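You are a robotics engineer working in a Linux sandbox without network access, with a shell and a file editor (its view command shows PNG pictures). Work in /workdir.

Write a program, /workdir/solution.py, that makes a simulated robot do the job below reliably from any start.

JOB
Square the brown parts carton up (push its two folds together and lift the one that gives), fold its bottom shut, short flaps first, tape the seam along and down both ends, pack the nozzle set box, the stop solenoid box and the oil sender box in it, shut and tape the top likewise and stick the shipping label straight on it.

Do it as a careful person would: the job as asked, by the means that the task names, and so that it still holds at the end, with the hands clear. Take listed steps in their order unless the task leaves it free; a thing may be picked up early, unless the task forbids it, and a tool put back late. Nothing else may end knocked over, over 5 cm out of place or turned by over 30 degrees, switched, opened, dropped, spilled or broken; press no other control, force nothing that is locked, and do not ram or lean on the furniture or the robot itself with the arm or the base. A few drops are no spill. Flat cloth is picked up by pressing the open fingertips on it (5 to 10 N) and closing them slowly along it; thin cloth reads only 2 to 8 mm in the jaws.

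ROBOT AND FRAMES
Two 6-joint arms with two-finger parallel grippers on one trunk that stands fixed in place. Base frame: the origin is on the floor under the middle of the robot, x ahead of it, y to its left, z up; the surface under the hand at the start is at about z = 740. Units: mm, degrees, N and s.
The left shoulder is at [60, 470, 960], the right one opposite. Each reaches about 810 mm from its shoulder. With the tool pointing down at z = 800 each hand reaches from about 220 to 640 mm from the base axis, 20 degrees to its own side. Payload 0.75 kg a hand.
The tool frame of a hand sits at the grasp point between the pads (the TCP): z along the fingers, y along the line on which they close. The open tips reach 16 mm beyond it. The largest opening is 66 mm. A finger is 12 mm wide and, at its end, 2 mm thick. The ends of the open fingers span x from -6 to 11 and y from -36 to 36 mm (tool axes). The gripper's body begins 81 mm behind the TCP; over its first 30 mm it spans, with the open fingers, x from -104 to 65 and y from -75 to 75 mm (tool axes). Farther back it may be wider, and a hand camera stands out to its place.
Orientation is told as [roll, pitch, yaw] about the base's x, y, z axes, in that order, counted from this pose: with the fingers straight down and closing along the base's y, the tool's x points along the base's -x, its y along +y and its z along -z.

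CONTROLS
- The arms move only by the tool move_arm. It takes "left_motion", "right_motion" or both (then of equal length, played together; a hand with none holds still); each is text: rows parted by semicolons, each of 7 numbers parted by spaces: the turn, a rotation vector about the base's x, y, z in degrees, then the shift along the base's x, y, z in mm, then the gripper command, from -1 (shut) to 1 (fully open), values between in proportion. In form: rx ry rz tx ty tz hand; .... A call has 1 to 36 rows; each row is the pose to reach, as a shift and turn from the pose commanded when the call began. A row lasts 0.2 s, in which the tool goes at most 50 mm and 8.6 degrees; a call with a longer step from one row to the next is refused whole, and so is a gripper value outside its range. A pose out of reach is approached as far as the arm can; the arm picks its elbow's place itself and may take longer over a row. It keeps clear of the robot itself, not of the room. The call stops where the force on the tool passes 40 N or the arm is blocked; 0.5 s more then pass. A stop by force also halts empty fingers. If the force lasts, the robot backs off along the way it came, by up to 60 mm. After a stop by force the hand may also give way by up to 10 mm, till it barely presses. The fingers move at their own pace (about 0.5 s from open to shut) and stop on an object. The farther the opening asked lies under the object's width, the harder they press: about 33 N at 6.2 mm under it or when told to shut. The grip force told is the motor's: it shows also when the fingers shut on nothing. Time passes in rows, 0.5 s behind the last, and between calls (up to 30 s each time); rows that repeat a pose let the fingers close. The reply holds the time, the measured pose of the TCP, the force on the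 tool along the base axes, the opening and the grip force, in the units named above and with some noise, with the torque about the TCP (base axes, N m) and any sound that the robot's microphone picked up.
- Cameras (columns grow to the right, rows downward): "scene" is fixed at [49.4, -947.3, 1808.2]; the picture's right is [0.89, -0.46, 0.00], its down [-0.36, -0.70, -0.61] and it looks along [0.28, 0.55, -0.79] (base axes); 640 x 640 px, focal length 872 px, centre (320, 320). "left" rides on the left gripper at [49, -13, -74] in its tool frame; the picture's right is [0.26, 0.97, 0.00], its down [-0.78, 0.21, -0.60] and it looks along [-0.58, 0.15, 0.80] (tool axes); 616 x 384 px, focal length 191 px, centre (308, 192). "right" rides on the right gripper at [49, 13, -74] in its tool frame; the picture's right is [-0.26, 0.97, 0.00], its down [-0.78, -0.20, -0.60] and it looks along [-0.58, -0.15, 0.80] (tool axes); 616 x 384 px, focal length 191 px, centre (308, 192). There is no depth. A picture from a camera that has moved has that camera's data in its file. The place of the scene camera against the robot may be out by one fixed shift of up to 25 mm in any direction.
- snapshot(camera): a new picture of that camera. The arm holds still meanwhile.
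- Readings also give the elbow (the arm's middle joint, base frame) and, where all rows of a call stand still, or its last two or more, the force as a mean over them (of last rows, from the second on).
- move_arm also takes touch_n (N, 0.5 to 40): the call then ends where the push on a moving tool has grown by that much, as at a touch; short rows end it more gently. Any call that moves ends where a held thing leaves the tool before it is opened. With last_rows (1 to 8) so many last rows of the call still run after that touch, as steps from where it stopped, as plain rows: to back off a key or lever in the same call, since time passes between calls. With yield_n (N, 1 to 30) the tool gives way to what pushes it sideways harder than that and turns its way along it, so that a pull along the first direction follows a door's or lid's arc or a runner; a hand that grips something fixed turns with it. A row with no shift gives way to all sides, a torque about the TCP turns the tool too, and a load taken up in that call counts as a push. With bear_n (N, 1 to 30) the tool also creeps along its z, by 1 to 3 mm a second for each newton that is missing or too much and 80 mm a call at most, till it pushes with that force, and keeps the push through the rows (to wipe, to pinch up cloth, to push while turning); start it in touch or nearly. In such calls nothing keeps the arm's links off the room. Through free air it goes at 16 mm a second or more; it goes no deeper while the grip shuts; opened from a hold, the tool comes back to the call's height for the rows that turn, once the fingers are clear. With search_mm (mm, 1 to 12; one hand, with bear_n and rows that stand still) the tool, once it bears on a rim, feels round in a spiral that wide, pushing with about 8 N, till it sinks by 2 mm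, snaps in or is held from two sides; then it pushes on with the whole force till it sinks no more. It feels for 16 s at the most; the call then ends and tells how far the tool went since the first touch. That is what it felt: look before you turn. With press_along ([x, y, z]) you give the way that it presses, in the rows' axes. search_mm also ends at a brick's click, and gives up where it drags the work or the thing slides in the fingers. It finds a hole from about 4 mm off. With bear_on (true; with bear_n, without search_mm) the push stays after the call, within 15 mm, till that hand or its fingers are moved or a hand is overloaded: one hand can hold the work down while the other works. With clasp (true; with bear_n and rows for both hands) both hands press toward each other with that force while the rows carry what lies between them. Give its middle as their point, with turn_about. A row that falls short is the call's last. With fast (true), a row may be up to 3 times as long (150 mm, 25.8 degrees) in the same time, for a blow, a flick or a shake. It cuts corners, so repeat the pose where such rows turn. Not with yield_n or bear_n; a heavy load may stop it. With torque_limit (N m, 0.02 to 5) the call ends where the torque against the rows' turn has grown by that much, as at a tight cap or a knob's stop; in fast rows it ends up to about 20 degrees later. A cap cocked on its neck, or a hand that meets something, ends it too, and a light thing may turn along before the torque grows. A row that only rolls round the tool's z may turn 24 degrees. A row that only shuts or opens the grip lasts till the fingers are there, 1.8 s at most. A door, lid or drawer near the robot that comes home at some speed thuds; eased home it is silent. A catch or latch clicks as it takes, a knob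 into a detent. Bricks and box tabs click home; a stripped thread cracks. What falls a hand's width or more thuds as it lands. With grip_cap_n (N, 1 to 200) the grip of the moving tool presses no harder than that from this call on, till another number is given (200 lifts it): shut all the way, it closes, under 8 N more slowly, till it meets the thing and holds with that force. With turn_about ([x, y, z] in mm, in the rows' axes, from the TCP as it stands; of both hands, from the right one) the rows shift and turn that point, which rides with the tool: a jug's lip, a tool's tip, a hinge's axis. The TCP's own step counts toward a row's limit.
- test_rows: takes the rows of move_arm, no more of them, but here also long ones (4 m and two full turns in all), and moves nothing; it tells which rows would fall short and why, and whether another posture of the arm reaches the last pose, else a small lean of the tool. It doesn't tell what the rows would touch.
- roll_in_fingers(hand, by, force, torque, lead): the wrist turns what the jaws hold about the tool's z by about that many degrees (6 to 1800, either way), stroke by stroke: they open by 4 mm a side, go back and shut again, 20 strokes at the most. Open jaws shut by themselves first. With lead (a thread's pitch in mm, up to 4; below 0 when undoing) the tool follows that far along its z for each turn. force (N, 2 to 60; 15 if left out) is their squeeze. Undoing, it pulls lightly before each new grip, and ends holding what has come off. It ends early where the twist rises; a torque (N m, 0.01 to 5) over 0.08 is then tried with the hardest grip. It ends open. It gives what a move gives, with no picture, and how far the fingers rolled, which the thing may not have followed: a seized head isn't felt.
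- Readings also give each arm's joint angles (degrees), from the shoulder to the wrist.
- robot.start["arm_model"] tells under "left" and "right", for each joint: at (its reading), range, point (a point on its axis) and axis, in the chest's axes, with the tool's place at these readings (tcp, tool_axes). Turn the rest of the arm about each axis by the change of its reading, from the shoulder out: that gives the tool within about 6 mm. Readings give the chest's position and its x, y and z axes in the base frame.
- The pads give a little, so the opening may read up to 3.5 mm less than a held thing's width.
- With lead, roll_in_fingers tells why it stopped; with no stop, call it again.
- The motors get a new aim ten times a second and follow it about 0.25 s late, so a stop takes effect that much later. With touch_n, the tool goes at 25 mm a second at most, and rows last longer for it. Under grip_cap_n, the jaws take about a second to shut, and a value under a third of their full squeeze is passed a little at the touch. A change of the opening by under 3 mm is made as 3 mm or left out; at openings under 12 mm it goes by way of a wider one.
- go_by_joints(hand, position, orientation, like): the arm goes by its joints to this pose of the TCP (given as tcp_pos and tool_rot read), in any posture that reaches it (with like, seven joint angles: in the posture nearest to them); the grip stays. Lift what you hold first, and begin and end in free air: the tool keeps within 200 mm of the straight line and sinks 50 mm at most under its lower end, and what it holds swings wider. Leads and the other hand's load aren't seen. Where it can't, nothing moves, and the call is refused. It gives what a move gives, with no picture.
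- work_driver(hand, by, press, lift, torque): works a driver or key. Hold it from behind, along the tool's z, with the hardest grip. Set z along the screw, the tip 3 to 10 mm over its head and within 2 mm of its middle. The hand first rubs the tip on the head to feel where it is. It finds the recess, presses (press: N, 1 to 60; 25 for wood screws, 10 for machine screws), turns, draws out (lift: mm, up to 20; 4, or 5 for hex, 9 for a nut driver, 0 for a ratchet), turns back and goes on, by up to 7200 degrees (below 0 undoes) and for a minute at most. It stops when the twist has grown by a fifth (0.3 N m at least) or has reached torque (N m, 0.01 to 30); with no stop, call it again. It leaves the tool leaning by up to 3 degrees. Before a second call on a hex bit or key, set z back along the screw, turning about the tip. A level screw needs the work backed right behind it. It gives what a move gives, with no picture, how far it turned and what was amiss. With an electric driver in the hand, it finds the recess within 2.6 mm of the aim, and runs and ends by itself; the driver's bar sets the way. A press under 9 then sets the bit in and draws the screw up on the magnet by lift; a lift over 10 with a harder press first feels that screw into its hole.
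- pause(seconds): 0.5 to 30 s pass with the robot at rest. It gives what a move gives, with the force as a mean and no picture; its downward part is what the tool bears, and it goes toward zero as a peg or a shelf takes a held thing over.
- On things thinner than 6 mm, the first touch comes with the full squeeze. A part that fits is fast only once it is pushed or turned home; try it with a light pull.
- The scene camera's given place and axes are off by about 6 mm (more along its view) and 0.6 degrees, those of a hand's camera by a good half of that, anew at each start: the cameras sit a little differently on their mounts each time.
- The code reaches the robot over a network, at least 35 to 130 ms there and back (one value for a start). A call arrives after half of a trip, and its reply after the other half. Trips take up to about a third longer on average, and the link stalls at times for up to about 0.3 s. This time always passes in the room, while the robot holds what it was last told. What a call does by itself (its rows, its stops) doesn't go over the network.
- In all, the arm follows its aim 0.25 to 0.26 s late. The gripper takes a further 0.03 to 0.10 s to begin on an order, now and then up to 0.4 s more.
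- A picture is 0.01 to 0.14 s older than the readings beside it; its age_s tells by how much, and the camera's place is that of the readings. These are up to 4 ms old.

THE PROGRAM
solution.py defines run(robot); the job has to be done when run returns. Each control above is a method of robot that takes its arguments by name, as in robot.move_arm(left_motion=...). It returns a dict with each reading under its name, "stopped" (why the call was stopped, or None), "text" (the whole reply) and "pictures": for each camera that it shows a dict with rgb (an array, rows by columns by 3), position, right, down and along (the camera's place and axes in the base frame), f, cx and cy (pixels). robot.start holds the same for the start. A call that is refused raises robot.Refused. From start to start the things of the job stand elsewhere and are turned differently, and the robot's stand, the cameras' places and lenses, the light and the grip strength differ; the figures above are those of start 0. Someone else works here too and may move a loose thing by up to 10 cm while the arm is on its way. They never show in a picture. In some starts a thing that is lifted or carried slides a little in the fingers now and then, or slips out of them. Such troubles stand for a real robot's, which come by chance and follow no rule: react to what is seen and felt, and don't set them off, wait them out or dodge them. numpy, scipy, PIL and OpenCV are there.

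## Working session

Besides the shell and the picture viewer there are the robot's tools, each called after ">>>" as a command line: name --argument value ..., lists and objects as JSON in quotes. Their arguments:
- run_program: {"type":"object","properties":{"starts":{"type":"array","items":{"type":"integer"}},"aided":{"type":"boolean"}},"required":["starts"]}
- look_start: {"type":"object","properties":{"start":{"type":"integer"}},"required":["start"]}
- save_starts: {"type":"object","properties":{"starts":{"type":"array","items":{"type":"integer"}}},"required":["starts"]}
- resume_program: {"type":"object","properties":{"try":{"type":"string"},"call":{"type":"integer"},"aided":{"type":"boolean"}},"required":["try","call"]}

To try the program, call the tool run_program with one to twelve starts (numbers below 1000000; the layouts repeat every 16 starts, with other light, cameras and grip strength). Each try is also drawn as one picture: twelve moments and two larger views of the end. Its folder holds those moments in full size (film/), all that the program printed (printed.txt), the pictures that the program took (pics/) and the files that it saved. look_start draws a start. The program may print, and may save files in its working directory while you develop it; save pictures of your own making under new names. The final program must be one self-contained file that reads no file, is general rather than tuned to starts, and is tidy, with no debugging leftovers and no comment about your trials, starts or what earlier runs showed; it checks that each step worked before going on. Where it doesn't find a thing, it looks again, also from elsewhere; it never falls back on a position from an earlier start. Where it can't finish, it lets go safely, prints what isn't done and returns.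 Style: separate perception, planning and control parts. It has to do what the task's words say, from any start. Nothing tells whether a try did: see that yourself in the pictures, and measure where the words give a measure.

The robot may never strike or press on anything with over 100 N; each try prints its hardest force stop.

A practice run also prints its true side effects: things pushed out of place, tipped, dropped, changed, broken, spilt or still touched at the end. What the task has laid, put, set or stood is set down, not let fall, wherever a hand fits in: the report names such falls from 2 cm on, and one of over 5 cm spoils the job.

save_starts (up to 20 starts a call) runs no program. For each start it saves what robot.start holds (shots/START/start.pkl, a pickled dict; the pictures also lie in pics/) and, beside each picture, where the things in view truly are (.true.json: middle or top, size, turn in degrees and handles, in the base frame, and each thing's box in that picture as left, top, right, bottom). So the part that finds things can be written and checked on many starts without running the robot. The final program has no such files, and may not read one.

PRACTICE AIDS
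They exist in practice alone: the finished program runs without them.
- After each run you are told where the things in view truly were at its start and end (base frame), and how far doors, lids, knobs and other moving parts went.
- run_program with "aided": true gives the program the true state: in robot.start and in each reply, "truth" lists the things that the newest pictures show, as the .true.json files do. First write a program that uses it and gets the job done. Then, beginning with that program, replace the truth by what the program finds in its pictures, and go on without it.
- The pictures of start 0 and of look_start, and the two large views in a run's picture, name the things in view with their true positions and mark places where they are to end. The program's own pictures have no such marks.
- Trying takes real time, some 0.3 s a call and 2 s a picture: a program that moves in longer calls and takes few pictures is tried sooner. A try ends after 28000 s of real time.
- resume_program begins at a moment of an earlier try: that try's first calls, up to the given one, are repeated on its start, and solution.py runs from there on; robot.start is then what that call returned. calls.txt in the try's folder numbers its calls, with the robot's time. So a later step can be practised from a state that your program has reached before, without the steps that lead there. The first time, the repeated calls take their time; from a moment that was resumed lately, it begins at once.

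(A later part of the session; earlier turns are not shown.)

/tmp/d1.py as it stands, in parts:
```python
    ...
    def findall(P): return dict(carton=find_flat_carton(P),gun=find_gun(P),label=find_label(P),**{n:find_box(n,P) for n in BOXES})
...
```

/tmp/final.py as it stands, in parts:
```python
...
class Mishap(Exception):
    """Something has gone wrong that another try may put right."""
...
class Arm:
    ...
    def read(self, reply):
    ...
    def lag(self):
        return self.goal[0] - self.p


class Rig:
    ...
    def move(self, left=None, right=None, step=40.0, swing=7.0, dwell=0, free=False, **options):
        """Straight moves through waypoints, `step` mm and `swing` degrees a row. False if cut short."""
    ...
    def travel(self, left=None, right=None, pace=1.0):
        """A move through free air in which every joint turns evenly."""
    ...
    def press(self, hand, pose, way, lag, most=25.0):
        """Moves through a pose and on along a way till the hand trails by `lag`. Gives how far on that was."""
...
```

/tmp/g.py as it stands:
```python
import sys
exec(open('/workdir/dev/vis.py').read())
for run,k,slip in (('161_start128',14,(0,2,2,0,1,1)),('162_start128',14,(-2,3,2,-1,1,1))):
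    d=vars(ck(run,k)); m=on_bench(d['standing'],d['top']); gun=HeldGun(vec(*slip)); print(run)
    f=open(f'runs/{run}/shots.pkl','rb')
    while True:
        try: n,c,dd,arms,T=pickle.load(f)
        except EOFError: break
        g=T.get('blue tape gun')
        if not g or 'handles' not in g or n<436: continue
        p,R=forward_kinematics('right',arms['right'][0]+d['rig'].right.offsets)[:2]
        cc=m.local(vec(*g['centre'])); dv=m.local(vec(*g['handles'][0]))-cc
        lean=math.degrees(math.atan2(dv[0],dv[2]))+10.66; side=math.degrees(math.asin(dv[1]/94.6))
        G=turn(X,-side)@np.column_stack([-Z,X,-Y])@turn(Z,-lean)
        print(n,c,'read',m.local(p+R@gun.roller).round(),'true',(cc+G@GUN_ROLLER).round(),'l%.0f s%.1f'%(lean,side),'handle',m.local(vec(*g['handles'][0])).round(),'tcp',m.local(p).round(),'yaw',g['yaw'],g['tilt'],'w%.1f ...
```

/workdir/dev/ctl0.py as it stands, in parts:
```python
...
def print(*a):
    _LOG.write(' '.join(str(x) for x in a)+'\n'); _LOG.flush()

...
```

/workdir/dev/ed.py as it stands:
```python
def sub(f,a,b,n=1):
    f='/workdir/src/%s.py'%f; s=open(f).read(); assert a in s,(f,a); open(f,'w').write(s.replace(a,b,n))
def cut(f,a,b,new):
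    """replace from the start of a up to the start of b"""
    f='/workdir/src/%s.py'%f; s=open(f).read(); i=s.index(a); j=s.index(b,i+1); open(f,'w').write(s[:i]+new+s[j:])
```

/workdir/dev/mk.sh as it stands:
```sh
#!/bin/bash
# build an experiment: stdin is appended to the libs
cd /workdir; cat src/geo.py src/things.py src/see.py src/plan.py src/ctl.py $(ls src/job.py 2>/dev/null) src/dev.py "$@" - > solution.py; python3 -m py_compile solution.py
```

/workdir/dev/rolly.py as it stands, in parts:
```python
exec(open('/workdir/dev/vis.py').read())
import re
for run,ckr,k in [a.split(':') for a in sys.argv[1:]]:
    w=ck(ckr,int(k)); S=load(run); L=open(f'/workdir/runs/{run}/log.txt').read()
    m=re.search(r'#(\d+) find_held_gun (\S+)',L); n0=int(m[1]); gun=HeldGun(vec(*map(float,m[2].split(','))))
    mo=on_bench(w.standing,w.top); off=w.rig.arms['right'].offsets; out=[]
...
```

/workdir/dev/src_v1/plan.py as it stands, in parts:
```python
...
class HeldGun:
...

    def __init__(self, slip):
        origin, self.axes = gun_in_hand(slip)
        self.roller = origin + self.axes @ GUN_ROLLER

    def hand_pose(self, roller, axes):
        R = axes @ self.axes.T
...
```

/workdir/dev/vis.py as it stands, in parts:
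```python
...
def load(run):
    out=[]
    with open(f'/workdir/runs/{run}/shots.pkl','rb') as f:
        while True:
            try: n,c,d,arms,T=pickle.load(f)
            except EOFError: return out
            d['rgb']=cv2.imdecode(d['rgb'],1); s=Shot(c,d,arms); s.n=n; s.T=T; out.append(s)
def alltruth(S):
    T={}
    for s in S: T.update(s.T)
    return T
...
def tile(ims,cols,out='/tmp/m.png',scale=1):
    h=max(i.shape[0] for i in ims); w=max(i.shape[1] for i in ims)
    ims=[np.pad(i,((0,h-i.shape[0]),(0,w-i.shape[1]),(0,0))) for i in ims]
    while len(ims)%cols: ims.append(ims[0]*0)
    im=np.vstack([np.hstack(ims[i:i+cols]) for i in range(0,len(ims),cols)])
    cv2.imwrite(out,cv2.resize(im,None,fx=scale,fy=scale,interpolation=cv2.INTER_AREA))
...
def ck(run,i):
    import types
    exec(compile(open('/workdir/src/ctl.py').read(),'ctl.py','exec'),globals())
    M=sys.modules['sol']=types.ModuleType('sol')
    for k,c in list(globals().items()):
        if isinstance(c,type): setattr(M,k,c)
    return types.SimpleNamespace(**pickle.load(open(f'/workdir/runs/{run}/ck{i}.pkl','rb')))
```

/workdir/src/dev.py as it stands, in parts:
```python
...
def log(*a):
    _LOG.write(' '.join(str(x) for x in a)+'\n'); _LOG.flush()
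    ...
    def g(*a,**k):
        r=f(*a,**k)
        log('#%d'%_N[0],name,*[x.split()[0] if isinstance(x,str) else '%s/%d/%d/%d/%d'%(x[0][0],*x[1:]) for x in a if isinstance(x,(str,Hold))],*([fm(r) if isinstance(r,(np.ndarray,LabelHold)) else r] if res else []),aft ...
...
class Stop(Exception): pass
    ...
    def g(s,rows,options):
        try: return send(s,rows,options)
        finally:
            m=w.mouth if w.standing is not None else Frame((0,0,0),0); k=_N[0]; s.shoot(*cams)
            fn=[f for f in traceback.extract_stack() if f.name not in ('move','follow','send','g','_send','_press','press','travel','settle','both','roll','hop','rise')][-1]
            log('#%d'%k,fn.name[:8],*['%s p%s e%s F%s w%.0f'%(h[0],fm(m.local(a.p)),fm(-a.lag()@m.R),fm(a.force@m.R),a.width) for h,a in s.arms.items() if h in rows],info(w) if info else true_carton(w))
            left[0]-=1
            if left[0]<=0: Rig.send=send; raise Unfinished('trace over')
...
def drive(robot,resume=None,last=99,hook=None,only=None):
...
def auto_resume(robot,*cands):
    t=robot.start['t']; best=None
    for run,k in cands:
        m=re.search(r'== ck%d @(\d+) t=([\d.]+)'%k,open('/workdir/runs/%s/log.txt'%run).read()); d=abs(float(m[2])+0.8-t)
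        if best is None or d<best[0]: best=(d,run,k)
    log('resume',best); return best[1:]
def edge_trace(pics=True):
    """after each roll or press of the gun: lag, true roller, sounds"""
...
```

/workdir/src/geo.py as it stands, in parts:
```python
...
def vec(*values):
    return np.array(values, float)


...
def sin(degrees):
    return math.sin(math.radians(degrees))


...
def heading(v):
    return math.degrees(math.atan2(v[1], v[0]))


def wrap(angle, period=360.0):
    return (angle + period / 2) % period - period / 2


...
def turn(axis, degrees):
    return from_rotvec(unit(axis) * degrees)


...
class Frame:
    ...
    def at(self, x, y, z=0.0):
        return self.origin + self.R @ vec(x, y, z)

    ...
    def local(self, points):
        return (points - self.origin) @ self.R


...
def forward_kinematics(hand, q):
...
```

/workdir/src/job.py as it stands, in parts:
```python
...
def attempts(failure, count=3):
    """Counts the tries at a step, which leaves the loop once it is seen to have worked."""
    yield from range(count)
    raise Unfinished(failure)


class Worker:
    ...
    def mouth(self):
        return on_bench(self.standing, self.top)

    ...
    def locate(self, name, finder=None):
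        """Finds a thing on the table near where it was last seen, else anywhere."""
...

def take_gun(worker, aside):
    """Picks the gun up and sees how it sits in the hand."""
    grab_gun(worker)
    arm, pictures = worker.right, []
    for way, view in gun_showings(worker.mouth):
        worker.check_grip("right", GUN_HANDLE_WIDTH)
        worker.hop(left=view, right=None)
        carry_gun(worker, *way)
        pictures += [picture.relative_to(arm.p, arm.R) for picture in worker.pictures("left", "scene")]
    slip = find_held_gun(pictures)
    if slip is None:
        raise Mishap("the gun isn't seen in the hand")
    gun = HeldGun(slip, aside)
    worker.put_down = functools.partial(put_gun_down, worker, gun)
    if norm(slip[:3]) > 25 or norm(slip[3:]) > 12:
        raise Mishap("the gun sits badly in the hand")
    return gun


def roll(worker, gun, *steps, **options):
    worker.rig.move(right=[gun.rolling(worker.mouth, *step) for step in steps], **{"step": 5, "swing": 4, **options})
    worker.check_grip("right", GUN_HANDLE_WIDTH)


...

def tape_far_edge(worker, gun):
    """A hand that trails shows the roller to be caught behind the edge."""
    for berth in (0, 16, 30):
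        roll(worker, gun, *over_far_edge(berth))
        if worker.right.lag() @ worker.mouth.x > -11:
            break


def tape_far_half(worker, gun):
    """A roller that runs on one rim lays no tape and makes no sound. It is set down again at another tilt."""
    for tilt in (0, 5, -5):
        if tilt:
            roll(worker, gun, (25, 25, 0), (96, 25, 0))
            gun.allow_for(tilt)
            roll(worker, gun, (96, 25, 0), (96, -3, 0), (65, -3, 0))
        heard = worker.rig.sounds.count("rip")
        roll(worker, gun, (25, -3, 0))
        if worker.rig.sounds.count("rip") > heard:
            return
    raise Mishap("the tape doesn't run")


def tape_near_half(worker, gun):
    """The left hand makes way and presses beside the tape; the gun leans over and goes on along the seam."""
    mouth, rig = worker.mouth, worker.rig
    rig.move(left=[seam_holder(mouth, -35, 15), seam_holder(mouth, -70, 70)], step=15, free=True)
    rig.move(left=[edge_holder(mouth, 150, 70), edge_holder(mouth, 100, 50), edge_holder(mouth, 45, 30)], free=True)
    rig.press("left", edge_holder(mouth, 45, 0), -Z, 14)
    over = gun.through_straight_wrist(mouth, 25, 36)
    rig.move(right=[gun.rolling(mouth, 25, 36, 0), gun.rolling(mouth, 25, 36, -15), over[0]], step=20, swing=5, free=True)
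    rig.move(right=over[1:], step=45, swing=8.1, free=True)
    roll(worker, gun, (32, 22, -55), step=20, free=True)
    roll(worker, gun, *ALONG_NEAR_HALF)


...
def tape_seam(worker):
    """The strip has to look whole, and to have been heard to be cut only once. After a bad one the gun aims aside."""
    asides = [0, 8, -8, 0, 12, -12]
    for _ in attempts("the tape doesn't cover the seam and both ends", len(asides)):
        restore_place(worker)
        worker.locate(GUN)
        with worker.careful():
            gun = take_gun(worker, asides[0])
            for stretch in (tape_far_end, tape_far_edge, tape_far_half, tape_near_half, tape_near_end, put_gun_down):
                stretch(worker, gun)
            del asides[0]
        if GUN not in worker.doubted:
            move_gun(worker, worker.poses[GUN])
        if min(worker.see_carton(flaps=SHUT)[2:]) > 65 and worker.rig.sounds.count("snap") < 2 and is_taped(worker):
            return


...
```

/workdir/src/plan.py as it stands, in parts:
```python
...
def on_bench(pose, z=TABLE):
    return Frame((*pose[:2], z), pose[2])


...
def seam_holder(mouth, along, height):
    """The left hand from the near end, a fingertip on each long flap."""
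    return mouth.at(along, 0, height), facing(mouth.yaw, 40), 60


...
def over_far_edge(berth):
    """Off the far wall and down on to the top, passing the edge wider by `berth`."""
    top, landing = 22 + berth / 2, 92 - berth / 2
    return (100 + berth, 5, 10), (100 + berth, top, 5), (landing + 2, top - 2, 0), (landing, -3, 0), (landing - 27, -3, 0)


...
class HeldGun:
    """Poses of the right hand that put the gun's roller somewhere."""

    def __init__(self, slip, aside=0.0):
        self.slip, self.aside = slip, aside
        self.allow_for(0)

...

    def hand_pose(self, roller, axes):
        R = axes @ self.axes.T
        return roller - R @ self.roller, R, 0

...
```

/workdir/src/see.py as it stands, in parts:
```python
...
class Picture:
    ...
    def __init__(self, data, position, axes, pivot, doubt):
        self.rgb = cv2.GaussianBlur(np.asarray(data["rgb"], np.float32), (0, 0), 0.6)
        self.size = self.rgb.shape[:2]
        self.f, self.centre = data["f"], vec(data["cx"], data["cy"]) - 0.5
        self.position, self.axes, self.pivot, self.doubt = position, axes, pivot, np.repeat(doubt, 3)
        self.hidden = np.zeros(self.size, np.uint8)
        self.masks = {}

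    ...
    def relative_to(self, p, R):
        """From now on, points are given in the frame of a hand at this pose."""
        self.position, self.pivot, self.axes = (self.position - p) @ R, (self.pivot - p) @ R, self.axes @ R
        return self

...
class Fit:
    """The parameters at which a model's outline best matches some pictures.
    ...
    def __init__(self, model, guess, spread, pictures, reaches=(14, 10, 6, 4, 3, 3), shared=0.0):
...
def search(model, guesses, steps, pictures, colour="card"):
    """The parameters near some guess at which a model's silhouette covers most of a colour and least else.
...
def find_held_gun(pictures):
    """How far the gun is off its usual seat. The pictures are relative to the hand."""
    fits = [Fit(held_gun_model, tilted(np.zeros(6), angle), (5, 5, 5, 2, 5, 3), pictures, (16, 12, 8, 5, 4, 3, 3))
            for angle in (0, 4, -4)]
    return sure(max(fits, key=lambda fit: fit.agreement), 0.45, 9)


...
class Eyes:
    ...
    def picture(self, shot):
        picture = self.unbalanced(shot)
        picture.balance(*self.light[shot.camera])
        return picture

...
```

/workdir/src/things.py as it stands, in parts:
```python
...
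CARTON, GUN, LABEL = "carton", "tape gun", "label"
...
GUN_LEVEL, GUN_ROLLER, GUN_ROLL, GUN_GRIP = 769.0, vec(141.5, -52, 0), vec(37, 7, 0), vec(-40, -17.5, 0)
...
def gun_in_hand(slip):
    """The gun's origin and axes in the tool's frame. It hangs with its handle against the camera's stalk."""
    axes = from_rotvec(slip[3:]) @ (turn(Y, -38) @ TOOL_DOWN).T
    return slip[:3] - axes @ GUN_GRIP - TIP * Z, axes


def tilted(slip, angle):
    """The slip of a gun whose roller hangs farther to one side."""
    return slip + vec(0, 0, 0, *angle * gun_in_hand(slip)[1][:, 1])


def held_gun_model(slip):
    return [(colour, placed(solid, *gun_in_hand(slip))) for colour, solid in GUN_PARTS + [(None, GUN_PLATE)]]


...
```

```bash
cd /workdir; sed -i "s|^for run,k,slip in .*|for run,k,slip in (('163_start128',14,(-2,4,4,-1,2,0)),):|; s|'yaw',g\['yaw'\],g\['tilt'\],|'h-tcp',(m.local(vec(*g['handles'][0]))-m.local(p)).round(),|; s|'handle',m.local(vec(\*g\['handles'\]\[0\])).round(),'tcp',m.local(p).round(),||; s|,(arms\['right'\]\[0\]).round())|)|" /tmp/g.py; python3 /tmp/g.py | head -32; ls runs/163_start128/pics | grep scene.png | tr '\n' ' '
```

```text
163_start128
442 left read [296. -67.  15.] true [295. -84. -12.] l-75 s-67.9 h-tcp [-39. -56.  14.] w21.9
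443 scene read [296. -67.  15.] true [295. -84. -12.] l-75 s-67.9 h-tcp [-39. -56.  14.] w21.9
449 left read [99.  6. 67.] true [92.  2. 66.] l0 s-1.5 h-tcp [  1. -16.  59.] w21.9
450 scene read [99.  6. 67.] true [92.  2. 66.] l0 s-1.5 h-tcp [  1. -16.  58.] w21.9
457 scene read [ 92.  13. -12.] true [110.  10. -20.] l0 s-5.3 h-tcp [  1. -21.  56.] w23.8
459 scene read [67. 23. 15.] true [57.  7. 12.] l1 s-3.7 h-tcp [  0. -20.  56.] w21.9
461 scene read [27. 23. 15.] true [18.  8. 12.] l1 s-3.7 h-tcp [ -0. -19.  56.] w21.9
470 scene read [ 95. -19. -13.] true [115. -28. -23.] l-0 s6.2 h-tcp [ 1. -9. 56.] w24.0
472 scene read [ 89. -18. -14.] true [115. -22. -28.] l-1 s4.6 h-tcp [  1. -11.  54.] w24.6
474 scene read [ 86. -17. -14.] true [115.  -6. -32.] l-1 s-0.0 h-tcp [  2. -15.  50.] w25.4
476 scene read [ 93. -20.  -4.] true [112.  10. -18.] l-10 s-6.0 h-tcp [ -7. -22.  46.] w24.0
479 scene read [ 88. -20.  -3.] true [114.  19. -18.] l-12 s-9.2 h-tcp [ -7. -25.  43.] w24.3
482 scene read [ 84. -20.  -3.] true [114.  19. -19.] l-13 s-9.0 h-tcp [ -6. -26.  42.] w25.1
484 scene read [ 71. -20.  -3.] true [113.  19. -17.] l-18 s-9.2 h-tcp [ -7. -25.  42.] w28.4
493 scene read [ 97.   7. -16.] true [115.  33. -41.] l0 s-13.9 h-tcp [  2. -32.  33.] w23.0
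495 scene read [ 91.   9. -12.] true [116.  32. -39.] l-1 s-12.9 h-tcp [  2. -31.  33.] w23.8
497 scene read [ 89.  10. -13.] true [116.  25. -43.] l-1 s-11.0 h-tcp [  4. -31.  31.] w24.0
499 scene read [89.  8. -3.] true [115.  23. -30.] l-11 s-10.7 h-tcp [ -3. -31.  30.] w23.2
502 scene read [82.  8. -3.] true [117.  21. -32.] l-13 s-10.2 h-tcp [ -3. -31.  27.] w24.0
505 scene read [78.  8. -3.] true [116.  14. -35.] l-14 s-8.5 h-tcp [ -2. -30.  24.] w24.3
507 scene read [68.  6. -1.] true [119.  15. -29.] l-19 s-9.1 h-tcp [ -2. -30.  24.] w26.7
509 scene read [105.   9.  26.] true [116.   9. -11.] l-4 s-7.1 h-tcp [  1. -31.  21.] w20.2
511 scene read [90. -9. -3.] true [117.  -7. -40.] l-10 s-3.5 h-tcp [ -0. -30.  23.] w21.9
513 scene read [69. -8. -1.] true [121.  -8. -35.] l-19 s-3.3 h-tcp [ -1. -30.  23.] w25.9
522 scene read [ 92. -11. -16.] true [119. -15. -65.] l-1 s-1.9 h-tcp [  5. -31.  17.] w22.7
524 scene read [ 86. -11.  -4.] true [117. -11. -49.] l-11 s-3.0 h-tcp [  2. -32.  17.] w22.1
526 scene read [ 63. -14.  -5.] true [123. -12. -46.] l-19 s-3.3 h-tcp [  3. -33.  16.] w27.3
528 scene read [102. -10.  24.] true [118. -26. -26.] l-5 s0.4 h-tcp [  2. -34.  12.] w19.2
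530 scene read [ 85. -28.  -3.] true [114. -41. -52.] l-10 s3.8 h-tcp [  3. -33.  15.] w21.3
532 scene read [ 61. -30.  -4.] true [120. -43. -49.] l-18 s3.6 h-tcp [  6. -34.  14.] w26.2
534 scene read [100. -25.  26.] true [111. -50. -26.] l-3 s5.6 h-tcp [  3. -36.  10.] w18.6
474_scene.png 478_scene.png 482_scene.png 494_scene.png 501_scene.png 508_scene.png 510_scene.png 512_scene.png 521_scene.png 523_scene.png 525_scene.png 527_scene.png 530_scene.png 533_scene.png 535_scene.png 544_scene.png 546_scene.png 548_scene.png 550_scene.png 553_scene.png 556_scene.png 558_scene.png 560_scene.png 562_scene.png 564_scene.png 573_scene.png 575_scene.png 577_scene.png 579_scene.png 581_scene.png 583_scene.png 585_scene.png 587_scene.png 589_scene.png 
```

```bash
cd /workdir; dev/mk.sh <<'EOF'
def run(robot):
    edge_trace()
    def f(w):
        w.locate(GUN)
        gun = take_gun(w, 0); mouth, rig = w.mouth, w.rig
        rig.travel(left=seam_holder(mouth, -30, 85))
        rig.move(left=seam_holder(mouth, -30, 50), free=True)
        rig.move(left=seam_holder(mouth, -30, 5), step=8)
        rig.press("left", seam_holder(mouth, -30, 0), -Z, 14)
        for aside,t in ((0,0),(18,0),(26,0),(-14,0),(-22,0),(0,4),(0,-4),(0,7),(0,-7),(0,10),(0,-10),(0,0)):
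            log('--- aside',aside,'tilt',t)
            def rolling(mouth, along, height, lean):
                return gun.hand_pose(mouth.at(along, aside, height), turn(Z, mouth.yaw) @ turn(X,t) @ np.column_stack([-Z, X, -Y]) @ turn(Z, -lean))
            gun.rolling=rolling
            roll(w,gun,(92,40,0),step=20,free=True)
            roll(w,gun,(92,-3,0),(25,-3,0))
            roll(w,gun,(25,40,0),step=20,free=True)
    drive(robot,resume=auto_resume(robot,('160_start128',14),('160_start129',14)),last=14,only=[f])
EOF
```

```text
(no output)
```

>>> resume_program --try "160_start128" --call 423 --aided true

```text
start 128: the program ran to its end; ended at 852 s after 75 calls; force stops 0; side effects: pk carton back top is still touched; pk carton front top is still touched; pk gun is still touched; picture: runs/164_start128/film.png
truly, at the start (base frame, mm): brown parts carton middle [366.0, -256.0, 742.0], turned -79.0 degrees; nozzle set box middle [282.0, 13.0, 756.0], turned -82.0 degrees; brown parts carton inside top [322.0, -265.0, 813.0], turned -79.0 degrees; stop solenoid box middle [376.0, 9.0, 762.0], turned -95.0 degrees; oil sender box middle [370.0, 155.0, 760.0], turned -25.0 degrees; shipping label middle [541.0, 13.0, 815.0], turned -116.0 degrees; brown parts carton back wall middle [392.0, -394.0, 751.0], turned to 178.0 degrees (shut 90.0, open 0.0); brown parts carton back bottom flap middle [307.0, -410.0, 751.0], turned to 0.0 degrees (shut 90.0, open 0.0); brown parts carton right wall middle [397.0, -424.0, 744.0], turned to 2.0 degrees (shut 90.0, open 0.0); label feeder middle [571.0, -1.0, 777.0], turned -116.0 degrees; brown parts carton right bottom flap middle [316.0, -439.0, 744.0], turned to -0.0 degrees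 (shut 90.0, open 0.0); brown parts carton back top flap middle [477.0, -378.0, 751.0], turned to 0.0 degrees (shut 90.0, open 0.0); brown parts carton right top flap middle [478.0, -408.0, 744.0], turned to -0.0 degrees (shut 90.0, open 0.0); blue tape gun middle [451.0, -584.0, 769.0], turned -2.0 degrees; brown parts carton front bottom flap middle [281.0, -272.0, 742.0], turned to 0.0 degrees (shut 90.0, open 0.0); brown parts carton left wall middle [360.0, -227.0, 748.0], turned to 2.0 degrees (shut 90.0, open 0.0)
truly, at the end (base frame, mm): shipping label middle [541.0, 13.0, 815.0], turned -116.0 degrees; brown parts carton left top flap middle [298.0, -56.0, 839.0], turned to 90.0 degrees (shut 90.0, open 0.0); brown parts carton back top flap middle [348.0, -116.0, 843.0], turned to 90.3 degrees (shut 90.0, open 0.0); brown parts carton front top flap middle [369.0, -47.0, 843.0], turned to 90.4 degrees (shut 90.0, open 0.0); blue tape gun middle [425.0, -115.0, 1031.0], turned -116.0 degrees; brown parts carton left wall middle [264.0, -44.0, 792.0], turned to 87.5 degrees (shut 90.0, open 0.0); brown parts carton back wall middle [335.0, -149.0, 792.0], turned to 92.5 degrees (shut 90.0, open 0.0); brown parts carton right top flap middle [420.0, -107.0, 839.0], turned to 90.1 degrees (shut 90.0, open 0.0); brown parts carton right wall middle [454.0, -119.0, 792.0], turned to 87.5 degrees (shut 90.0, open 0.0); label feeder middle [571.0, -1.0, 777.0], turned -116.0 degrees
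truly, parts that move: brown parts carton back wall turns from 90 (shut) to 0 (open) degrees: 178 at the start, 92.5 to 178 on the way, 92.5 at the end; brown parts carton back bottom flap turns from 90 (shut) to 0 (open) degrees: 0 at the start, 0 to 0 on the way, 0 at the end; brown parts carton right wall turns from 90 (shut) to 0 (open) degrees: 2 at the start, 2 to 87.5 on the way, 87.5 at the end; brown parts carton right bottom flap turns from 90 (shut) to 0 (open) degrees: -0 at the start, -0 to 89.7 on the way, 89.7 at the end; brown parts carton back top flap turns from 90 (shut) to 0 (open) degrees: 0 at the start, 0 to 90.3 on the way, 90.3 at the end; brown parts carton right top flap turns from 90 (shut) to 0 (open) degrees: -0 at the start, -0 to 90.1 on the way, 90.1 at the end; brown parts carton front bottom flap turns from 90 (shut) to 0 (open) degrees: 0 at the start, 0 to 90 on the way, 90 at the end; brown parts carton left wall turns from 90 (shut) to 0 (open) degrees: 2 at the start, 2 to 87.5 on the way, 87.5 at the end
```

```bash
cd /workdir; grep -v "SND.*rip$" runs/164_start128/log.txt | cut -c1-200
```

```text
resume (0.4999999999998863, '160_start128', 14)
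== ck14 @423 t=710.6 f
#427 locate tape 463,-586,-2 err 4,0,1
#431 glance tape right 463,-585,-3 err 4,1,-0
#446 find_held_gun -2,3,5,-1,3,0 
#450 press l lag14 depth14 F19
--- aside 0 tilt 0
  ROLL 25,-3 lag -1,-14 > 18,-5,12l1s0 RRR
--- aside 18 tilt 0
  ROLL 25,-3 lag -0,-14 > 19,12,12l1s1 SRRR
--- aside 26 tilt 0
  ROLL 25,-3 lag -2,-14 > 16,18,13l2s2 
--- aside -14 tilt 0
  ROLL 25,-3 lag -0,-14 > 16,-26,13l2s3 
--- aside -22 tilt 0
  SND#467 snap
  ROLL 25,-3 lag -3,-13 > 20,-37,13l1s4 
--- aside 0 tilt 4
  ROLL 25,-3 lag -1,-13 > 16,-17,12l2s1 R
--- aside 0 tilt -4
  ROLL 25,-3 lag -1,-12 > 18,-22,14l1s10 
--- aside 0 tilt 7
  ROLL 25,-3 lag -1,-14 > 16,-28,12l2s1 
--- aside 0 tilt -7
  ROLL 25,-3 lag -1,-9 > 21,-30,14l1s17 
--- aside 0 tilt 10
  ROLL 25,-3 lag -2,-15 > 18,-37,12l1s0 
--- aside 0 tilt -10
  ROLL 25,-3 lag -3,-5 > 26,-41,16l-1s22 
--- aside 0 tilt 0
  ROLL 25,-3 lag -0,-10 > 18,-41,14l1s12 
== ck15 @498 t=852.1 END
```

```bash
cd /workdir; cat > /tmp/g4.py <<'EOF'
import sys,re
exec(open('/workdir/dev/vis.py').read())
from multiprocessing import Pool
def cases(run):
    txt=open(f'runs/{run}/log.txt').read()
    F=[(int(m[1]),m[2]) for m in re.finditer(r'#(\d+) find_held_gun (\S+)',txt) if m[2]!='None']
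    SS=[(int(m[1]),vec(*map(float,m[2].split(',')))) for m in re.finditer(r'#(\d+) sees_standing ([-\d,]+) ',txt)]
    cks={int(m[1]):int(m[2]) for m in re.finditer(r'== ck(\d+) @(\d+)',txt)}
    S=load(run); out=[]
    for n,s in F:
        k=5 if n<cks.get(6,1e9) else 14
        d=ck(run,k); st=[v for a,v in SS if cks[k]<a<n]; standing=st[-1] if st else d.standing
        m=on_bench(standing,d.top); i=[x.n for x in S].index(n); four=S[i-3:i+1]
        T={**four[-2].T,**four[-1].T}; g=T.get('blue tape gun')
        if not g or 'handles' not in g: continue
        W={k.split()[1]:vec(*t['centre']) for k,t in T.items() if k.endswith('wall')}
        if 'carton' in T: W['front']=vec(*T['carton']['centre'])
        if 'left' in W and 'right' in W: c=(W['left']+W['right'])/2; ax=W['left']-W['right']
        elif 'front' in W and 'back' in W: c=(W['front']+W['back'])/2; ax=None
        else: continue
        if 'front' in W and 'back' in W and ax is None: yaw=wrap(heading(W['front']-W['back'])+90-m.yaw,180)
        else: yaw=wrap(heading(ax)-m.yaw,180)
        cc=m.local(vec(*g['centre'])); dv=m.local(vec(*g['handles'][0]))-cc
        lean=math.degrees(math.atan2(dv[0],dv[2]))+10.66; side=math.degrees(math.asin(dv[1]/94.6))
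        G=turn(X,-side)@np.column_stack([-Z,X,-Y])@turn(Z,-lean)
        nxt=re.search(r'#%d find_held_gun.*?press l lag14.*?\n(.*?)#\d+ press l'%n,txt,re.S)
        out.append(dict(run=run,n=n,d=d,m=m,four=four,standing=standing,centre=m.local(c),yaw=yaw,roller=cc+G@GUN_ROLLER,side=side,rips=nxt[1].count('rip') if nxt else -1))
    return out
def pics(c):
    P=[]
    for x in c['four']:
        p,R=forward_kinematics('right',x.arms['right'][0]+c['d'].rig.right.offsets)[:2]
        P.append(c['d'].eyes.picture(x).relative_to(p,R))
    return P,p,R
RUNS=[r[5:] for r in sorted(glob.glob('runs/15[189]_start*')+glob.glob('runs/160_start*')+glob.glob('runs/144_start*'))]
EOF
cat /tmp/g4.py - > /tmp/g5.py <<'EOF'
def ev(run):
    o=[]
    for c in cases(run):
        P,p,R=pics(c); s=find_held_gun(P); m=c['m']
        if s is None: o.append('None'); continue
        e=c['roller']-m.local(p+R@HeldGun(s).roller); far=c['centre'][1]+100*sin(c['yaw']); near_=c['centre'][1]-100*sin(c['yaw'])
        o.append('g%+3.0f far%+3.0f near%+3.0f R%d'%(e[1],e[1]-far,e[1]-near_,c['rips']))
    return run+'  '+' | '.join(o)
with Pool(2) as pool:
    for o in pool.imap(ev,RUNS): print(o)
EOF
OMP_NUM_THREADS=1 python3 /tmp/g5.py
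```

```text
144_start53  g -1 far -0 near +2 R6 | g +0 far +4 near +2 R5
144_start54  g -0 far -0 near +7 R4 | g +1 far +4 near +5 R2 | g -1 far +3 near +1 R7 | g -2 far +3 near +0 R7
144_start55  g +1 far -1 near +7 R5 | g +1 far +4 near +1 R6
144_start56  g -3 far -2 near -2 R5 | g -1 far -2 near -1 R5
144_start57  g -1 far -0 near -1 R5 | g -1 far -1 near -3 R5 | g -1 far -1 near -2 R4 | g -2 far -3 near -3 R2
144_start58  g +2 far +2 near +2 R5 | g +3 far +2 near +1 R5
151_start59  
151_start60  g +4 far +1 near +4 R5 | g +6 far +3 near +3 R5
151_start64  g +1 far +5 near +3 R5 | g -1 far -1 near +4 R5
151_start65  g +3 far +1 near +4 R6 | g +3 far +1 near +2 R6
151_start71  g -2 far -0 near -1 R6 | g -5 far -4 near -5 R6
151_start73  g +2 far +2 near +3 R6 | g +2 far -0 near +1 R6
158_start100  g +2 far +2 near -4 R5 | g -0 far -5 near -1 R6
158_start106  g +0 far +3 near -1 R5 | g -2 far -4 near +2 R6
158_start111  g -3 far -1 near -3 R6 | g -3 far -2 near -5 R6
158_start114  g -4 far +5 near -2 R6 | g -5 far -4 near +3 R5
158_start115  g +2 far -3 near -0 R5 | g +5 far -0 near -0 R5
158_start120  g -3 far -2 near -0 R4 | g -4 far -3 near -4 R6
159_start117  g -0 far +2 near +1 R5 | g -0 far +1 near -0 R6
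159_start118  g -3 far +3 near +1 R5 | g -2 far -2 near +3 R5
159_start119  g -2 far +1 near -0 R5 | g -2 far -0 near -4 R5
159_start121  g -1 far -0 near -3 R5 | g +0 far -5 near +1 R5
159_start125  g-12 far +1 near -6 R5 | g-11 far -6 near -1 R6
159_start126  g -2 far -4 near +1 R6 | g -3 far -0 near -2 R5
160_start128  g -2 far -2 near +2 R5 | g -2 far +2 near +1 R1
160_start129  g +3 far +3 near +5 R6 | g +3 far +2 near +3 R2 | g +3 far +2 near +4 R7 | g -0 far -3 near -2 R2 | g +1 far -3 near -1 R6
160_start138  g +6 far +9 near +5 R6 | g +3 far -3 near +6 R6
160_start139  g +0 far +2 near +1 R5 | g +0 far +0 near +3 R6
160_start140  g +3 far +2 near +4 R6 | g +2 far -0 near -0 R5
160_start141  g -7 far +1 near -1 R6 | g-11 far -5 near -3 R5
```

```bash
cd /workdir; cat > /tmp/near.py <<'EOF'
import re,glob,os,collections
C=collections.Counter()
for f in sorted(glob.glob('runs/1[3-6][0-9]_start*/log.txt')):
    txt=open(f).read()
    if 'ROLL' in txt or int(f[5:8])<140: continue
    for m in re.finditer(r'find_held_gun (\S+) \n#\d+ press l lag14.*?\n(.*?)#(\d+) press l lag14.*?\n(.*?)(#\d+ locate|UNFIN|==)',txt,re.S):
        a=int(m[3]); s=' '.join('%d:%s'%(int(n)-a,''.join(w[0].upper() for w in re.findall('rip|snap|thud',l))) for n,l in re.findall(r'SND#(\d+)(.*)',m[4]))
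        key=re.sub(r'\d+:','',s).replace(' ','')
        C[key]+=1
        if key not in ('RRRRRRRS','RRRRRRRRS','RRRRRRS'): print(f[5:-8],m[1],s)
print(C)
EOF
python3 /tmp/near.py
```

```text
140_start29 -6,3,3,0,1,0 4:RRRRR 5:R 6:R 9:R 11:R 12:S
140_start50 -1,4,3,-0,1,0 4:RRRRR 5:RR 6:R 10:R 11:S
140_start50 1,4,2,-1,2,1 4:RRRRR 5:RR 6:R 9:R 10:S
140_start51 4,-3,7,-0,-4,-2 4:RRRRR 5:R 6:R 9:R 10:RS
140_start52 -2,4,6,1,3,-0 4:RRRRR 5:RR 6:R 9:R 10:S
140_start63 -1,2,5,0,3,-0 4:RRRRR 5:RR 6:R 7:R 10:RRS
144_start54 1,1,5,-1,-2,-2 1:SR 4:RRRRR 5:R 6:R 11:R 12:S
144_start54 2,1,5,-0,-2,-2 2:S 4:RRR 5:R 7:R 8:R 10:S
144_start55 -3,-0,-1,-0,-0,-2 4:RRRRR 5:R 7:R 9:R 13:RS
144_start55 -1,-0,0,0,1,-2 4:RRRRR 5:R 7:R 9:R 12:RS
144_start57 3,4,4,-0,3,-0 4:RRRRR 5:RR 6:R 12:R 13:S
144_start57 3,4,4,-1,3,-0 4:RRRRR 5:R 6:SR 13:R 14:SRS
144_start57 2,5,4,-1,3,0 4:RRRRR 5:R 6:SR 13:RSR 14:S
144_start57 -0,5,6,-1,3,0 4:R 5:S
144_start58 1,3,3,0,0,-0 4:RRRRR 5:R 6:R 9:RRS
145_start54 2,1,4,-1,-1,-2 18:RRRRR 20:R 30:R
146_start57 2,4,5,-1,3,-1 18:RRRRR 20:R 22:R 32:R
147_start57 2,4,4,-0,3,-0 4:RRRRR 7:SR 21:RSR 23:S
148_start57 3,4,5,-1,4,-0 29:SR 31:R 60:R 62:R 90:RR 92:R 98:R 104:R 110:SR
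151_start60 1,3,4,0,3,-1 4:RRRRR 5:RR 7:R 10:RS
151_start64 -3,3,7,-1,3,-0 4:RRRRR 5:RR 7:R 10:RS
153_start59 -0,2,2,0,-2,-1 4:RRRRR 5:R 7:R 8:R 9:S 19:T
158_start100 -1,3,7,-0,2,1 4:RRRRR 5:RR 6:R 8:R 9:S
158_start106 4,-4,9,-1,5,-2 4:RRRRR 5:RR 7:R 10:R 11:S
158_start111 4,3,4,-1,-2,-1 4:RRRRR 5:RR 6:R 11:R 12:S
158_start114 4,-0,7,-1,5,-2 4:RRRRR 5:RR 7:R 10:R 11:S
158_start115 3,2,8,-0,3,-0 4:RRRRRR 5:R 6:R 8:R 9:S
158_start120 -0,2,6,-0,4,-1 4:RRRRR 5:RR 7:R 9:R 11:S
159_start118 0,3,8,1,3,-1 4:RRRRR 5:RR 7:R 8:R 10:S
159_start121 2,0,8,-1,6,2 1:R 4:RRRRR 5:RR 6:R 7:R 8:S
159_start126 1,4,2,0,1,0 1:R 4:RRRRR 5:R 7:R 10:R 11:S
160_start128 -0,2,2,0,1,-0 1:SR 2:R 17:T
160_start129 0,3,4,-0,4,-1 3:S 4:RRRRR 5:R 7:R 11:RS
160_start129 -2,3,2,-0,1,-1 1:SR 4:RRR 5:R 8:R 9:R 10:S
160_start129 1,3,3,-1,3,-1 4:S
160_start140 2,3,3,-0,-4,-1 4:RRRRR 5:R 6:R 8:R 10:RS
Counter({'RRRRRRRRS': 33, 'RRRRRRRRRS': 20, 'RRRRRRRS': 13, 'RRRRRRSRRSRS': 2, 'RRRRRRRRRRRS': 1, 'SRRRRRRRRRS': 1, 'SRRRRRRS': 1, 'RS': 1, 'RRRRRRR': 1, 'RRRRRRRR': 1, 'RRRRRSRRSRS': 1, 'SRRRRRRRRRSR': 1, 'RRRRRRRRST': 1, 'RRRRRRRRRRS': 1, 'SRRT': 1, 'SRRRRRRRRS': 1, 'SRRRRRRRS': 1, 'S': 1})
```

```bash
cd /workdir; sed -n '/^def tape_is_whole/,/^def [a-z_]*(/p' src/see.py; grep -n "def tape_" -B1 -A22 src/see.py | sed -n '1,30p'; sed -n '/ck14/,/ck15/p' runs/144_start57/log.txt | grep -v "SND\|glance\|press" | cut -c1-120
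```

```text
def tape_is_whole(pictures, mouth):
    """Whether the seam, and a stretch down each end, is redder than the bare card beside it."""
    def redder(picture, middle, normal):
        points = mouth.place(middle + np.outer((-7, 0, 7, -60, -52, -44, 44, 52, 60), Y))
        if unit(mouth.local(picture.position) - middle) @ normal < 0.2 or not picture.shows(points).all():
            return False
        red = chroma(picture.sample(picture.rgb, picture.project(points)))[:, 0]
        return red[:3].min() - np.median(red[3:]) > 0.06

    spots = [(x * X, Z) for x in range(-90, 91, 15)]
    spots += [(vec(side * (HALF_LENGTH + HALF_CARD), 0, -depth), side * X) for side in (1, -1) for depth in (14, 22, 30)]
    return all(any(redder(picture, *spot) for picture in pictures) for spot in spots)


def shows_through(pictures, mouth, colour):
406-
407:def tape_is_whole(pictures, mouth):
408-    """Whether the seam, and a stretch down each end, is redder than the bare card beside it."""
409-    def redder(picture, middle, normal):
410-        points = mouth.place(middle + np.outer((-7, 0, 7, -60, -52, -44, 44, 52, 60), Y))
411-        if unit(mouth.local(picture.position) - middle) @ normal < 0.2 or not picture.shows(points).all():
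412-            return False
413-        red = chroma(picture.sample(picture.rgb, picture.project(points)))[:, 0]
414-        return red[:3].min() - np.median(red[3:]) > 0.06
415-
416-    spots = [(x * X, Z) for x in range(-90, 91, 15)]
417-    spots += [(vec(side * (HALF_LENGTH + HALF_CARD), 0, -depth), side * X) for side in (1, -1) for depth in (14, 22, 30)]
418-    return all(any(redder(picture, *spot) for picture in pictures) for spot in spots)
419-
420-
421-def shows_through(pictures, mouth, colour):
422-    """Whether a colour is seen through the carton's open top, more vivid than card in the shade ever is."""
423-    def area(picture):
424-        low, high = COLOURS[colour][0]
425-        vivid = (picture.hue > low + 6) & (picture.hue < high - 3) & (picture.saturation > 0.5) & (picture.hidden == 0)
426-        return picture.sample(vivid.astype(np.float32), picture.project(opening)).sum() * CELL ** 2
427-
428-    opening = mouth.place(level_grid((8 - HALF_LENGTH, HALF_LENGTH - 8), (8 - HALF_WIDTH, HALF_WIDTH - 8), 0))
429-    return max(map(area, pictures)) > 80
== ck14 @377 t=667.0 tape_seam
#381 locate tape 487,-491,346 err 3,-0,2
#403 find_held_gun 3,4,4,-1,3,-0 
#448 locate tape 495,-497,347,1 err 3,-1,2
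#452 sees_standing 364,-69,-18,84,90,100,119 true 362,-68,-17 b90 f90 l90 r90 w88
#456 locate tape 495,-497,347 err 3,-1,2
#479 find_held_gun 2,5,4,-1,3,0 
#524 locate tape 506,-496,347,1 err 4,-1,2
#528 sees_standing 364,-69,-18,120,83,90,103 true 363,-68,-16 b90 f90 l90 r90 w88
#532 locate tape 505,-496,347 err 3,-1,2
#552 find_held_gun -0,5,6,-1,3,0 
#599 locate tape 531,-504,341,1 err 4,-0,3
#604 sees_standing 295,-45,-22,91,90,111,126 true 294,-42,-20 b90 f90 l90 r90 w88
#609 is_taped True 
== ck15 @609 t=1131.7 stick_label
```

```bash
cd /workdir; python3 - <<'EOF'
exec(open('/workdir/dev/ed.py').read())
cut('plan','    def __init__(self, slip, aside=0.0):','    def hand_pose','''    def __init__(self, slip):
        origin, self.axes = gun_in_hand(slip)
        self.roller, self.aside = origin + self.axes @ GUN_ROLLER, 0.0

''')
cut('things','def tilted(slip','def held_gun_model','')
sub('see','''    fits = [Fit(held_gun_model, tilted(np.zeros(6), angle), (5, 5, 5, 2, 5, 3), pictures, (16, 12, 8, 5, 4, 3, 3))
            for angle in (0, 4, -4)]''','''    sideways = vec(0, 0, 0, *gun_in_hand(np.zeros(6))[1][:, 1])
    fits = [Fit(held_gun_model, tilt * sideways, (5, 5, 5, 2, 5, 3), pictures, (16, 12, 8, 5, 4, 3, 3)) for tilt in (0, 4, -4)]''')
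cut('job','def tape_far_edge(','def tape_near_half','''def tape_far_edge(worker, gun):
    """A hand that trails, or isn't held up by the flaps, shows the roller to be caught behind the edge."""
    for berth in (0, 16, 30):
        roll(worker, gun, *over_far_edge(berth))
        trailing, _, sinking = worker.right.lag() @ worker.mouth.R
        if trailing > -11 and sinking < -5:
            return
    roll(worker, gun, (135, 5, 10))
    raise Mishap("the roller doesn't get over the edge")


def tape_far_half(worker, gun):
    """Off the seam the tape doesn't run, and is silent. The roller then starts again from the edge, to one side."""
    for gun.aside in (0, -12, 12):
        if gun.aside:
            roll(worker, gun, (25, 25, 0), (96, 25, 0), (96, -3, 0), (65, -3, 0))
        heard = worker.rig.sounds.count("rip")
        roll(worker, gun, (25, -3, 0))
        if worker.rig.sounds.count("rip") > heard:
            return
    raise Mishap("the tape doesn't run")


''')
sub('job','''    for gun.aside in (0, -12, 12):
        if gun.aside:
            roll(worker, gun, (25, 25, 0), (96, 25, 0), (96, -3, 0), (65, -3, 0))
''','''    for aside in (0, -12, 12):
        if aside:
            roll(worker, gun, (25, 25, 0))
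            gun.aside = aside
            roll(worker, gun, (96, 25, 0), (96, -3, 0), (65, -3, 0))
''')
sub('job','def take_gun(worker, aside):','def take_gun(worker):')
sub('job','HeldGun(slip, aside)','HeldGun(slip)')
sub('job','''    """The strip has to look whole, and to have been heard to be cut only once. After a bad one the gun aims aside."""
    asides = [0, 8, -8, 0, 12, -12]
    for _ in attempts("the tape doesn't cover the seam and both ends", len(asides)):''','''    """The strip has to look whole, and to have been heard to be cut only once."""
    for _ in attempts("the tape doesn't cover the seam and both ends", 7):''')
sub('job','take_gun(worker, asides[0])','take_gun(worker)')
sub('job','''            del asides[0]
''','')
EOF
dev/mk.sh <<'EOF'
def run(robot):
    edge_trace()
    def f(w):
        global take_gun
        t0=take_gun; errs=[-19]
        def take_gun(w):
            g=t0(w)
            if errs: g.roller=g.roller+errs.pop(0)*(-g.axes[:,2])
            return g
        tape_seam(w)
    drive(robot,resume=auto_resume(robot,('160_start128',14),('160_start129',14)),last=14,only=[f])
EOF
```

```text
(no output)
```

>>> resume_program --try "160_start128" --call 423 --aided true

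```text
start 128: the program ran to its end; ended at 870 s after 89 calls; force stops 0; side effects: none; picture: runs/165_start128/film.png
truly, at the start (base frame, mm): brown parts carton middle [366.0, -256.0, 742.0], turned -79.0 degrees; nozzle set box middle [282.0, 13.0, 756.0], turned -82.0 degrees; brown parts carton inside top [322.0, -265.0, 813.0], turned -79.0 degrees; stop solenoid box middle [376.0, 9.0, 762.0], turned -95.0 degrees; oil sender box middle [370.0, 155.0, 760.0], turned -25.0 degrees; shipping label middle [541.0, 13.0, 815.0], turned -116.0 degrees; brown parts carton back wall middle [392.0, -394.0, 751.0], turned to 178.0 degrees (shut 90.0, open 0.0); brown parts carton back bottom flap middle [307.0, -410.0, 751.0], turned to 0.0 degrees (shut 90.0, open 0.0); brown parts carton right wall middle [397.0, -424.0, 744.0], turned to 2.0 degrees (shut 90.0, open 0.0); label feeder middle [571.0, -1.0, 777.0], turned -116.0 degrees; brown parts carton right bottom flap middle [316.0, -439.0, 744.0], turned to -0.0 degrees (shut 90.0, open 0.0); brown parts carton back top flap middle [477.0, -378.0, 751.0], turned to 0.0 degrees (shut 90.0, open 0.0); brown parts carton right top flap middle [478.0, -408.0, 744.0], turned to -0.0 degrees (shut 90.0, open 0.0); blue tape gun middle [451.0, -584.0, 769.0], turned -2.0 degrees; brown parts carton front bottom flap middle [281.0, -272.0, 742.0], turned to 0.0 degrees (shut 90.0, open 0.0); brown parts carton left wall middle [360.0, -227.0, 748.0], turned to 2.0 degrees (shut 90.0, open 0.0)
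truly, at the end (base frame, mm): brown parts carton middle [382.0, -13.0, 792.0], turned -21.0 degrees; shipping label middle [541.0, 13.0, 815.0], turned -116.0 degrees; brown parts carton right top flap middle [419.0, -107.0, 839.0], turned to 90.0 degrees (shut 90.0, open 0.0); brown parts carton right wall middle [453.0, -118.0, 792.0], turned to 87.3 degrees (shut 90.0, open 0.0); brown parts carton back top flap middle [348.0, -116.0, 843.0], turned to 89.8 degrees (shut 90.0, open 0.0); brown parts carton back wall middle [335.0, -149.0, 792.0], turned to 92.7 degrees (shut 90.0, open 0.0); brown parts carton front top flap middle [369.0, -46.0, 843.0], turned to 90.3 degrees (shut 90.0, open 0.0); brown parts carton left top flap middle [297.0, -56.0, 839.0], turned to 90.0 degrees (shut 90.0, open 0.0); label feeder middle [571.0, -1.0, 777.0], turned -116.0 degrees; brown parts carton left wall middle [264.0, -44.0, 792.0], turned to 87.3 degrees (shut 90.0, open 0.0); leaflet middle [755.0, -363.0, 873.0], turned -94.0 degrees; blue tape gun middle [476.0, -588.0, 769.0], turned -4.0 degrees
truly, parts that move: brown parts carton back wall turns from 90 (shut) to 0 (open) degrees: 178 at the start, 92.7 to 178 on the way, 92.7 at the end; brown parts carton back bottom flap turns from 90 (shut) to 0 (open) degrees: 0 at the start, 0 to 0 on the way, 0 at the end; brown parts carton right wall turns from 90 (shut) to 0 (open) degrees: 2 at the start, 2 to 87.3 on the way, 87.3 at the end; brown parts carton right bottom flap turns from 90 (shut) to 0 (open) degrees: -0 at the start, -0 to 89.7 on the way, 89.7 at the end; brown parts carton back top flap turns from 90 (shut) to 0 (open) degrees: 0 at the start, 0 to 90.1 on the way, 89.8 at the end; brown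 parts carton right top flap turns from 90 (shut) to 0 (open) degrees: -0 at the start, -0 to 90.1 on the way, 90 at the end; brown parts carton front bottom flap turns from 90 (shut) to 0 (open) degrees: 0 at the start, 0 to 90 on the way, 90 at the end; brown parts carton left wall turns from 90 (shut) to 0 (open) degrees: 2 at the start, 2 to 87.3 on the way, 87.3 at the end
```

```bash
cd /workdir; grep -v "SND.*rip$" runs/165_start128/log.txt | cut -c1-200
```

```text
resume (0.4999999999998863, '160_start128', 14)
== ck14 @423 t=710.6 f
#427 locate tape 463,-586,-1 err 4,0,2
#431 glance tape right 463,-585,-3 err 4,1,-0
#450 find_held_gun -2,3,2,-1,1,0 
#454 press l lag14 depth14 F18
  ROLL 78,-12 lag -7,-0 > 110,16,-18l1s-1 RR
  ROLL 65,-3 lag -10,-16 > 98,22,9l-8s-3 
  ROLL 25,-3 lag -1,-15 > 19,15,12l1s-0 
  ROLL 25,25 lag 2,-1 > 16,14,26l1s0 
  ROLL 65,-3 lag -2,-15 > 59,-0,12l1s1 RR
  ROLL 25,-3 lag -1,-15 > 19,0,12l1s1 RR
#470 press l lag14 depth14 F14
  ROLL -92,-19 lag -1,-8 > -64,7,11l-61s3 RRRRR
  ROLL -127,-8 lag -1,1 > -127,4,-17l-56s3 RR
#479 press r lag10 depth12 F10
  ROLL -105,-23 lag 8,-2 > -123,6,-38l-53s2 
  SND#482 rip, snap
  ROLL -146,-44 lag 0,2 > -161,0,-54l-20s2 RS
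  STOP#489 None ["right hand out of reach, approached as far as the arm can: row 3 (row 3: the arm can't take that pose from this posture; short by 12.0 mm and 5.0 degrees)"]
#503 locate tape 480,-588,-2,1 err 4,0,2
#507 sees_standing 362,-79,-21,120,83,115,86 true 358,-81,-19 b90 f90 l90 r90 w87
#512 is_taped True 
== ck15 @512 t=869.4 END
```

```bash
cd /workdir; cat > /tmp/p.py <<'EOF'
exec(open('/workdir/dev/vis.py').read())
S=[s for s in load('160_start128') if s.n>477]
print([(s.n,s.camera[0]) for s in S][:14],len(S))
T=alltruth(S); print(T['blue tape gun']); print({k:v for k,v in T.items() if 'leaf' in k})
tile([cv2.resize(s.data['rgb'][:,:,::-1],(616,384)) if s.camera!='scene' else s.data['rgb'][150:534,24:640,::-1] for s in S[:6]],3)
EOF
python3 /tmp/p.py; sed -n '/^def find_gun(/,/^def find_label/p' src/see.py; sed -n '/^def scan/,/^def /p' src/see.py; sed -n '78,97p' src/things.py
```

```text
[(482, 'l'), (483, 'r'), (484, 's'), (486, 'l'), (487, 'r'), (488, 's'), (490, 'l'), (491, 'r'), (492, 's'), (494, 'l'), (495, 'r'), (496, 's'), (498, 'l'), (499, 'r')] 51
{'name': 'blue tape gun', 'centre': [551.0, -349.0, 801.0], 'size': [307.0, 125.0, 58.0], 'yaw': 151.0, 'tilt': 90, 'foot_top_z': [734.0, 869.0], 'handles': [[633.0, -394.0, 816.0]], 'n': 552}
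{'leaflet': {'name': 'leaflet', 'centre': [759.0, -364.0, 873.0], 'size': [420.0, 193.0, 265.0], 'yaw': -93.0, 'tilt': 0, 'foot_top_z': [740.0, 1005.0], 'n': 549}}
def find_gun(pictures, area=WORKTOP):
    patches = [("blue", GUN_LEVEL, 0.4, (-148, -28), (-28, -7)), ("blue", GUN_LEVEL + 26, 0.3, (14, 60), (-16, 30)),
               ("card", GUN_LEVEL + 12, 0.4, (-15, 89), (-45, 59))]
    pose, score = scan(pictures, patches, range(0, 360, 8), area)
    return sure(Fit(gun_model, pose, (30, 30, 15), pictures)) if score > 0.45 else None


def find_upturned_gun(pictures, area=WORKTOP):
    patches = [("blue", GUN_LEVEL, 0.5, (-148, -50), (7, 28)), ("card", GUN_LEVEL, 0.5, (0, 80), (-58, -30))]
    pose, score = scan(pictures, patches, range(0, 360, 8), area)
    return sure(Fit(upturned_gun_model, pose, (30, 30, 15), pictures), 0.55) if score > 0.45 else None


def find_gun_either_way(pictures, area=WORKTOP):
    """The gun's pose and its side: 1 for the right way up, -1 for upside down."""
    for side, finder in ((1, find_gun), (-1, find_upturned_gun)):
        pose = finder(pictures, area)
        if pose is not None:
            return vec(*pose, side)
    return None


def find_label(pictures, area=WORKTOP):
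def scan(pictures, patches, yaws, area=WORKTOP):
    """The pose (x, y, yaw) at which patches (colour, z, weight, x range, y range) fit best, and its score."""
    views = {key: plan_view(pictures, *key, area) for key in {patch[:2] for patch in patches}}
    half = int(max(np.abs(patch[3:]).max() for patch in patches) * 1.42 / CELL) + 1
    best = -np.inf, None
    for yaw in yaws:
        score = 0
        for colour, z, weight, xs, ys in patches:
            corners = placed(block(xs, ys, (0,)), 0, turn(Z, yaw))[[0, 1, 3, 2], :2] / CELL + half
            kernel = cv2.fillConvexPoly(np.zeros((2 * half + 1,) * 2, np.float32), pixel(corners), 1, shift=4)
            score = score + weight * cv2.filter2D(views[colour, z], -1, kernel / kernel.sum(),
                                                  borderType=cv2.BORDER_CONSTANT)
        row, column = np.unravel_index(np.argmax(score), score.shape)
        if score[row, column] > best[0]:
            best = float(score[row, column]), vec(area[0][0] + column * CELL, area[1][0] + row * CELL, yaw)
    return best[::-1]


def rectangle(colour, z, xs, ys, margin):
    return lambda v: on_table(parts, *v, TABLE)


GUN_PARTS = [("blue", block((-153, -23), (-30, -5), (-15, 15))),
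             ("card", rod(GUN_ROLL - 24 * Z, GUN_ROLL + 24 * Z, 54.5, 20)),
             ("card", np.array([(x, y, z) for x, y in ((85, 31), (84, 30), (130, -57)) for z in (-24, 24)], float))]
GUN_PLATE = np.array([(x, y, z) for x, y in ((-39, -34), (142, -52), (147, -45), (70, 26), (-39, 22))
                      for z in (-29, -26)], float)


def gun_model(v):
    return on_table(GUN_PARTS, *v, GUN_LEVEL)


def upturned_gun_model(v):
    """Fallen with its side plate on top, it rests on its roll and its handle."""
    over = turn(Y, -4) @ turn(X, 180)
    return on_table([(colour, placed(solid, 0, over)) for colour, solid in GUN_PARTS + [(None, GUN_PLATE)]], *v, GUN_LEVEL - 2)
```

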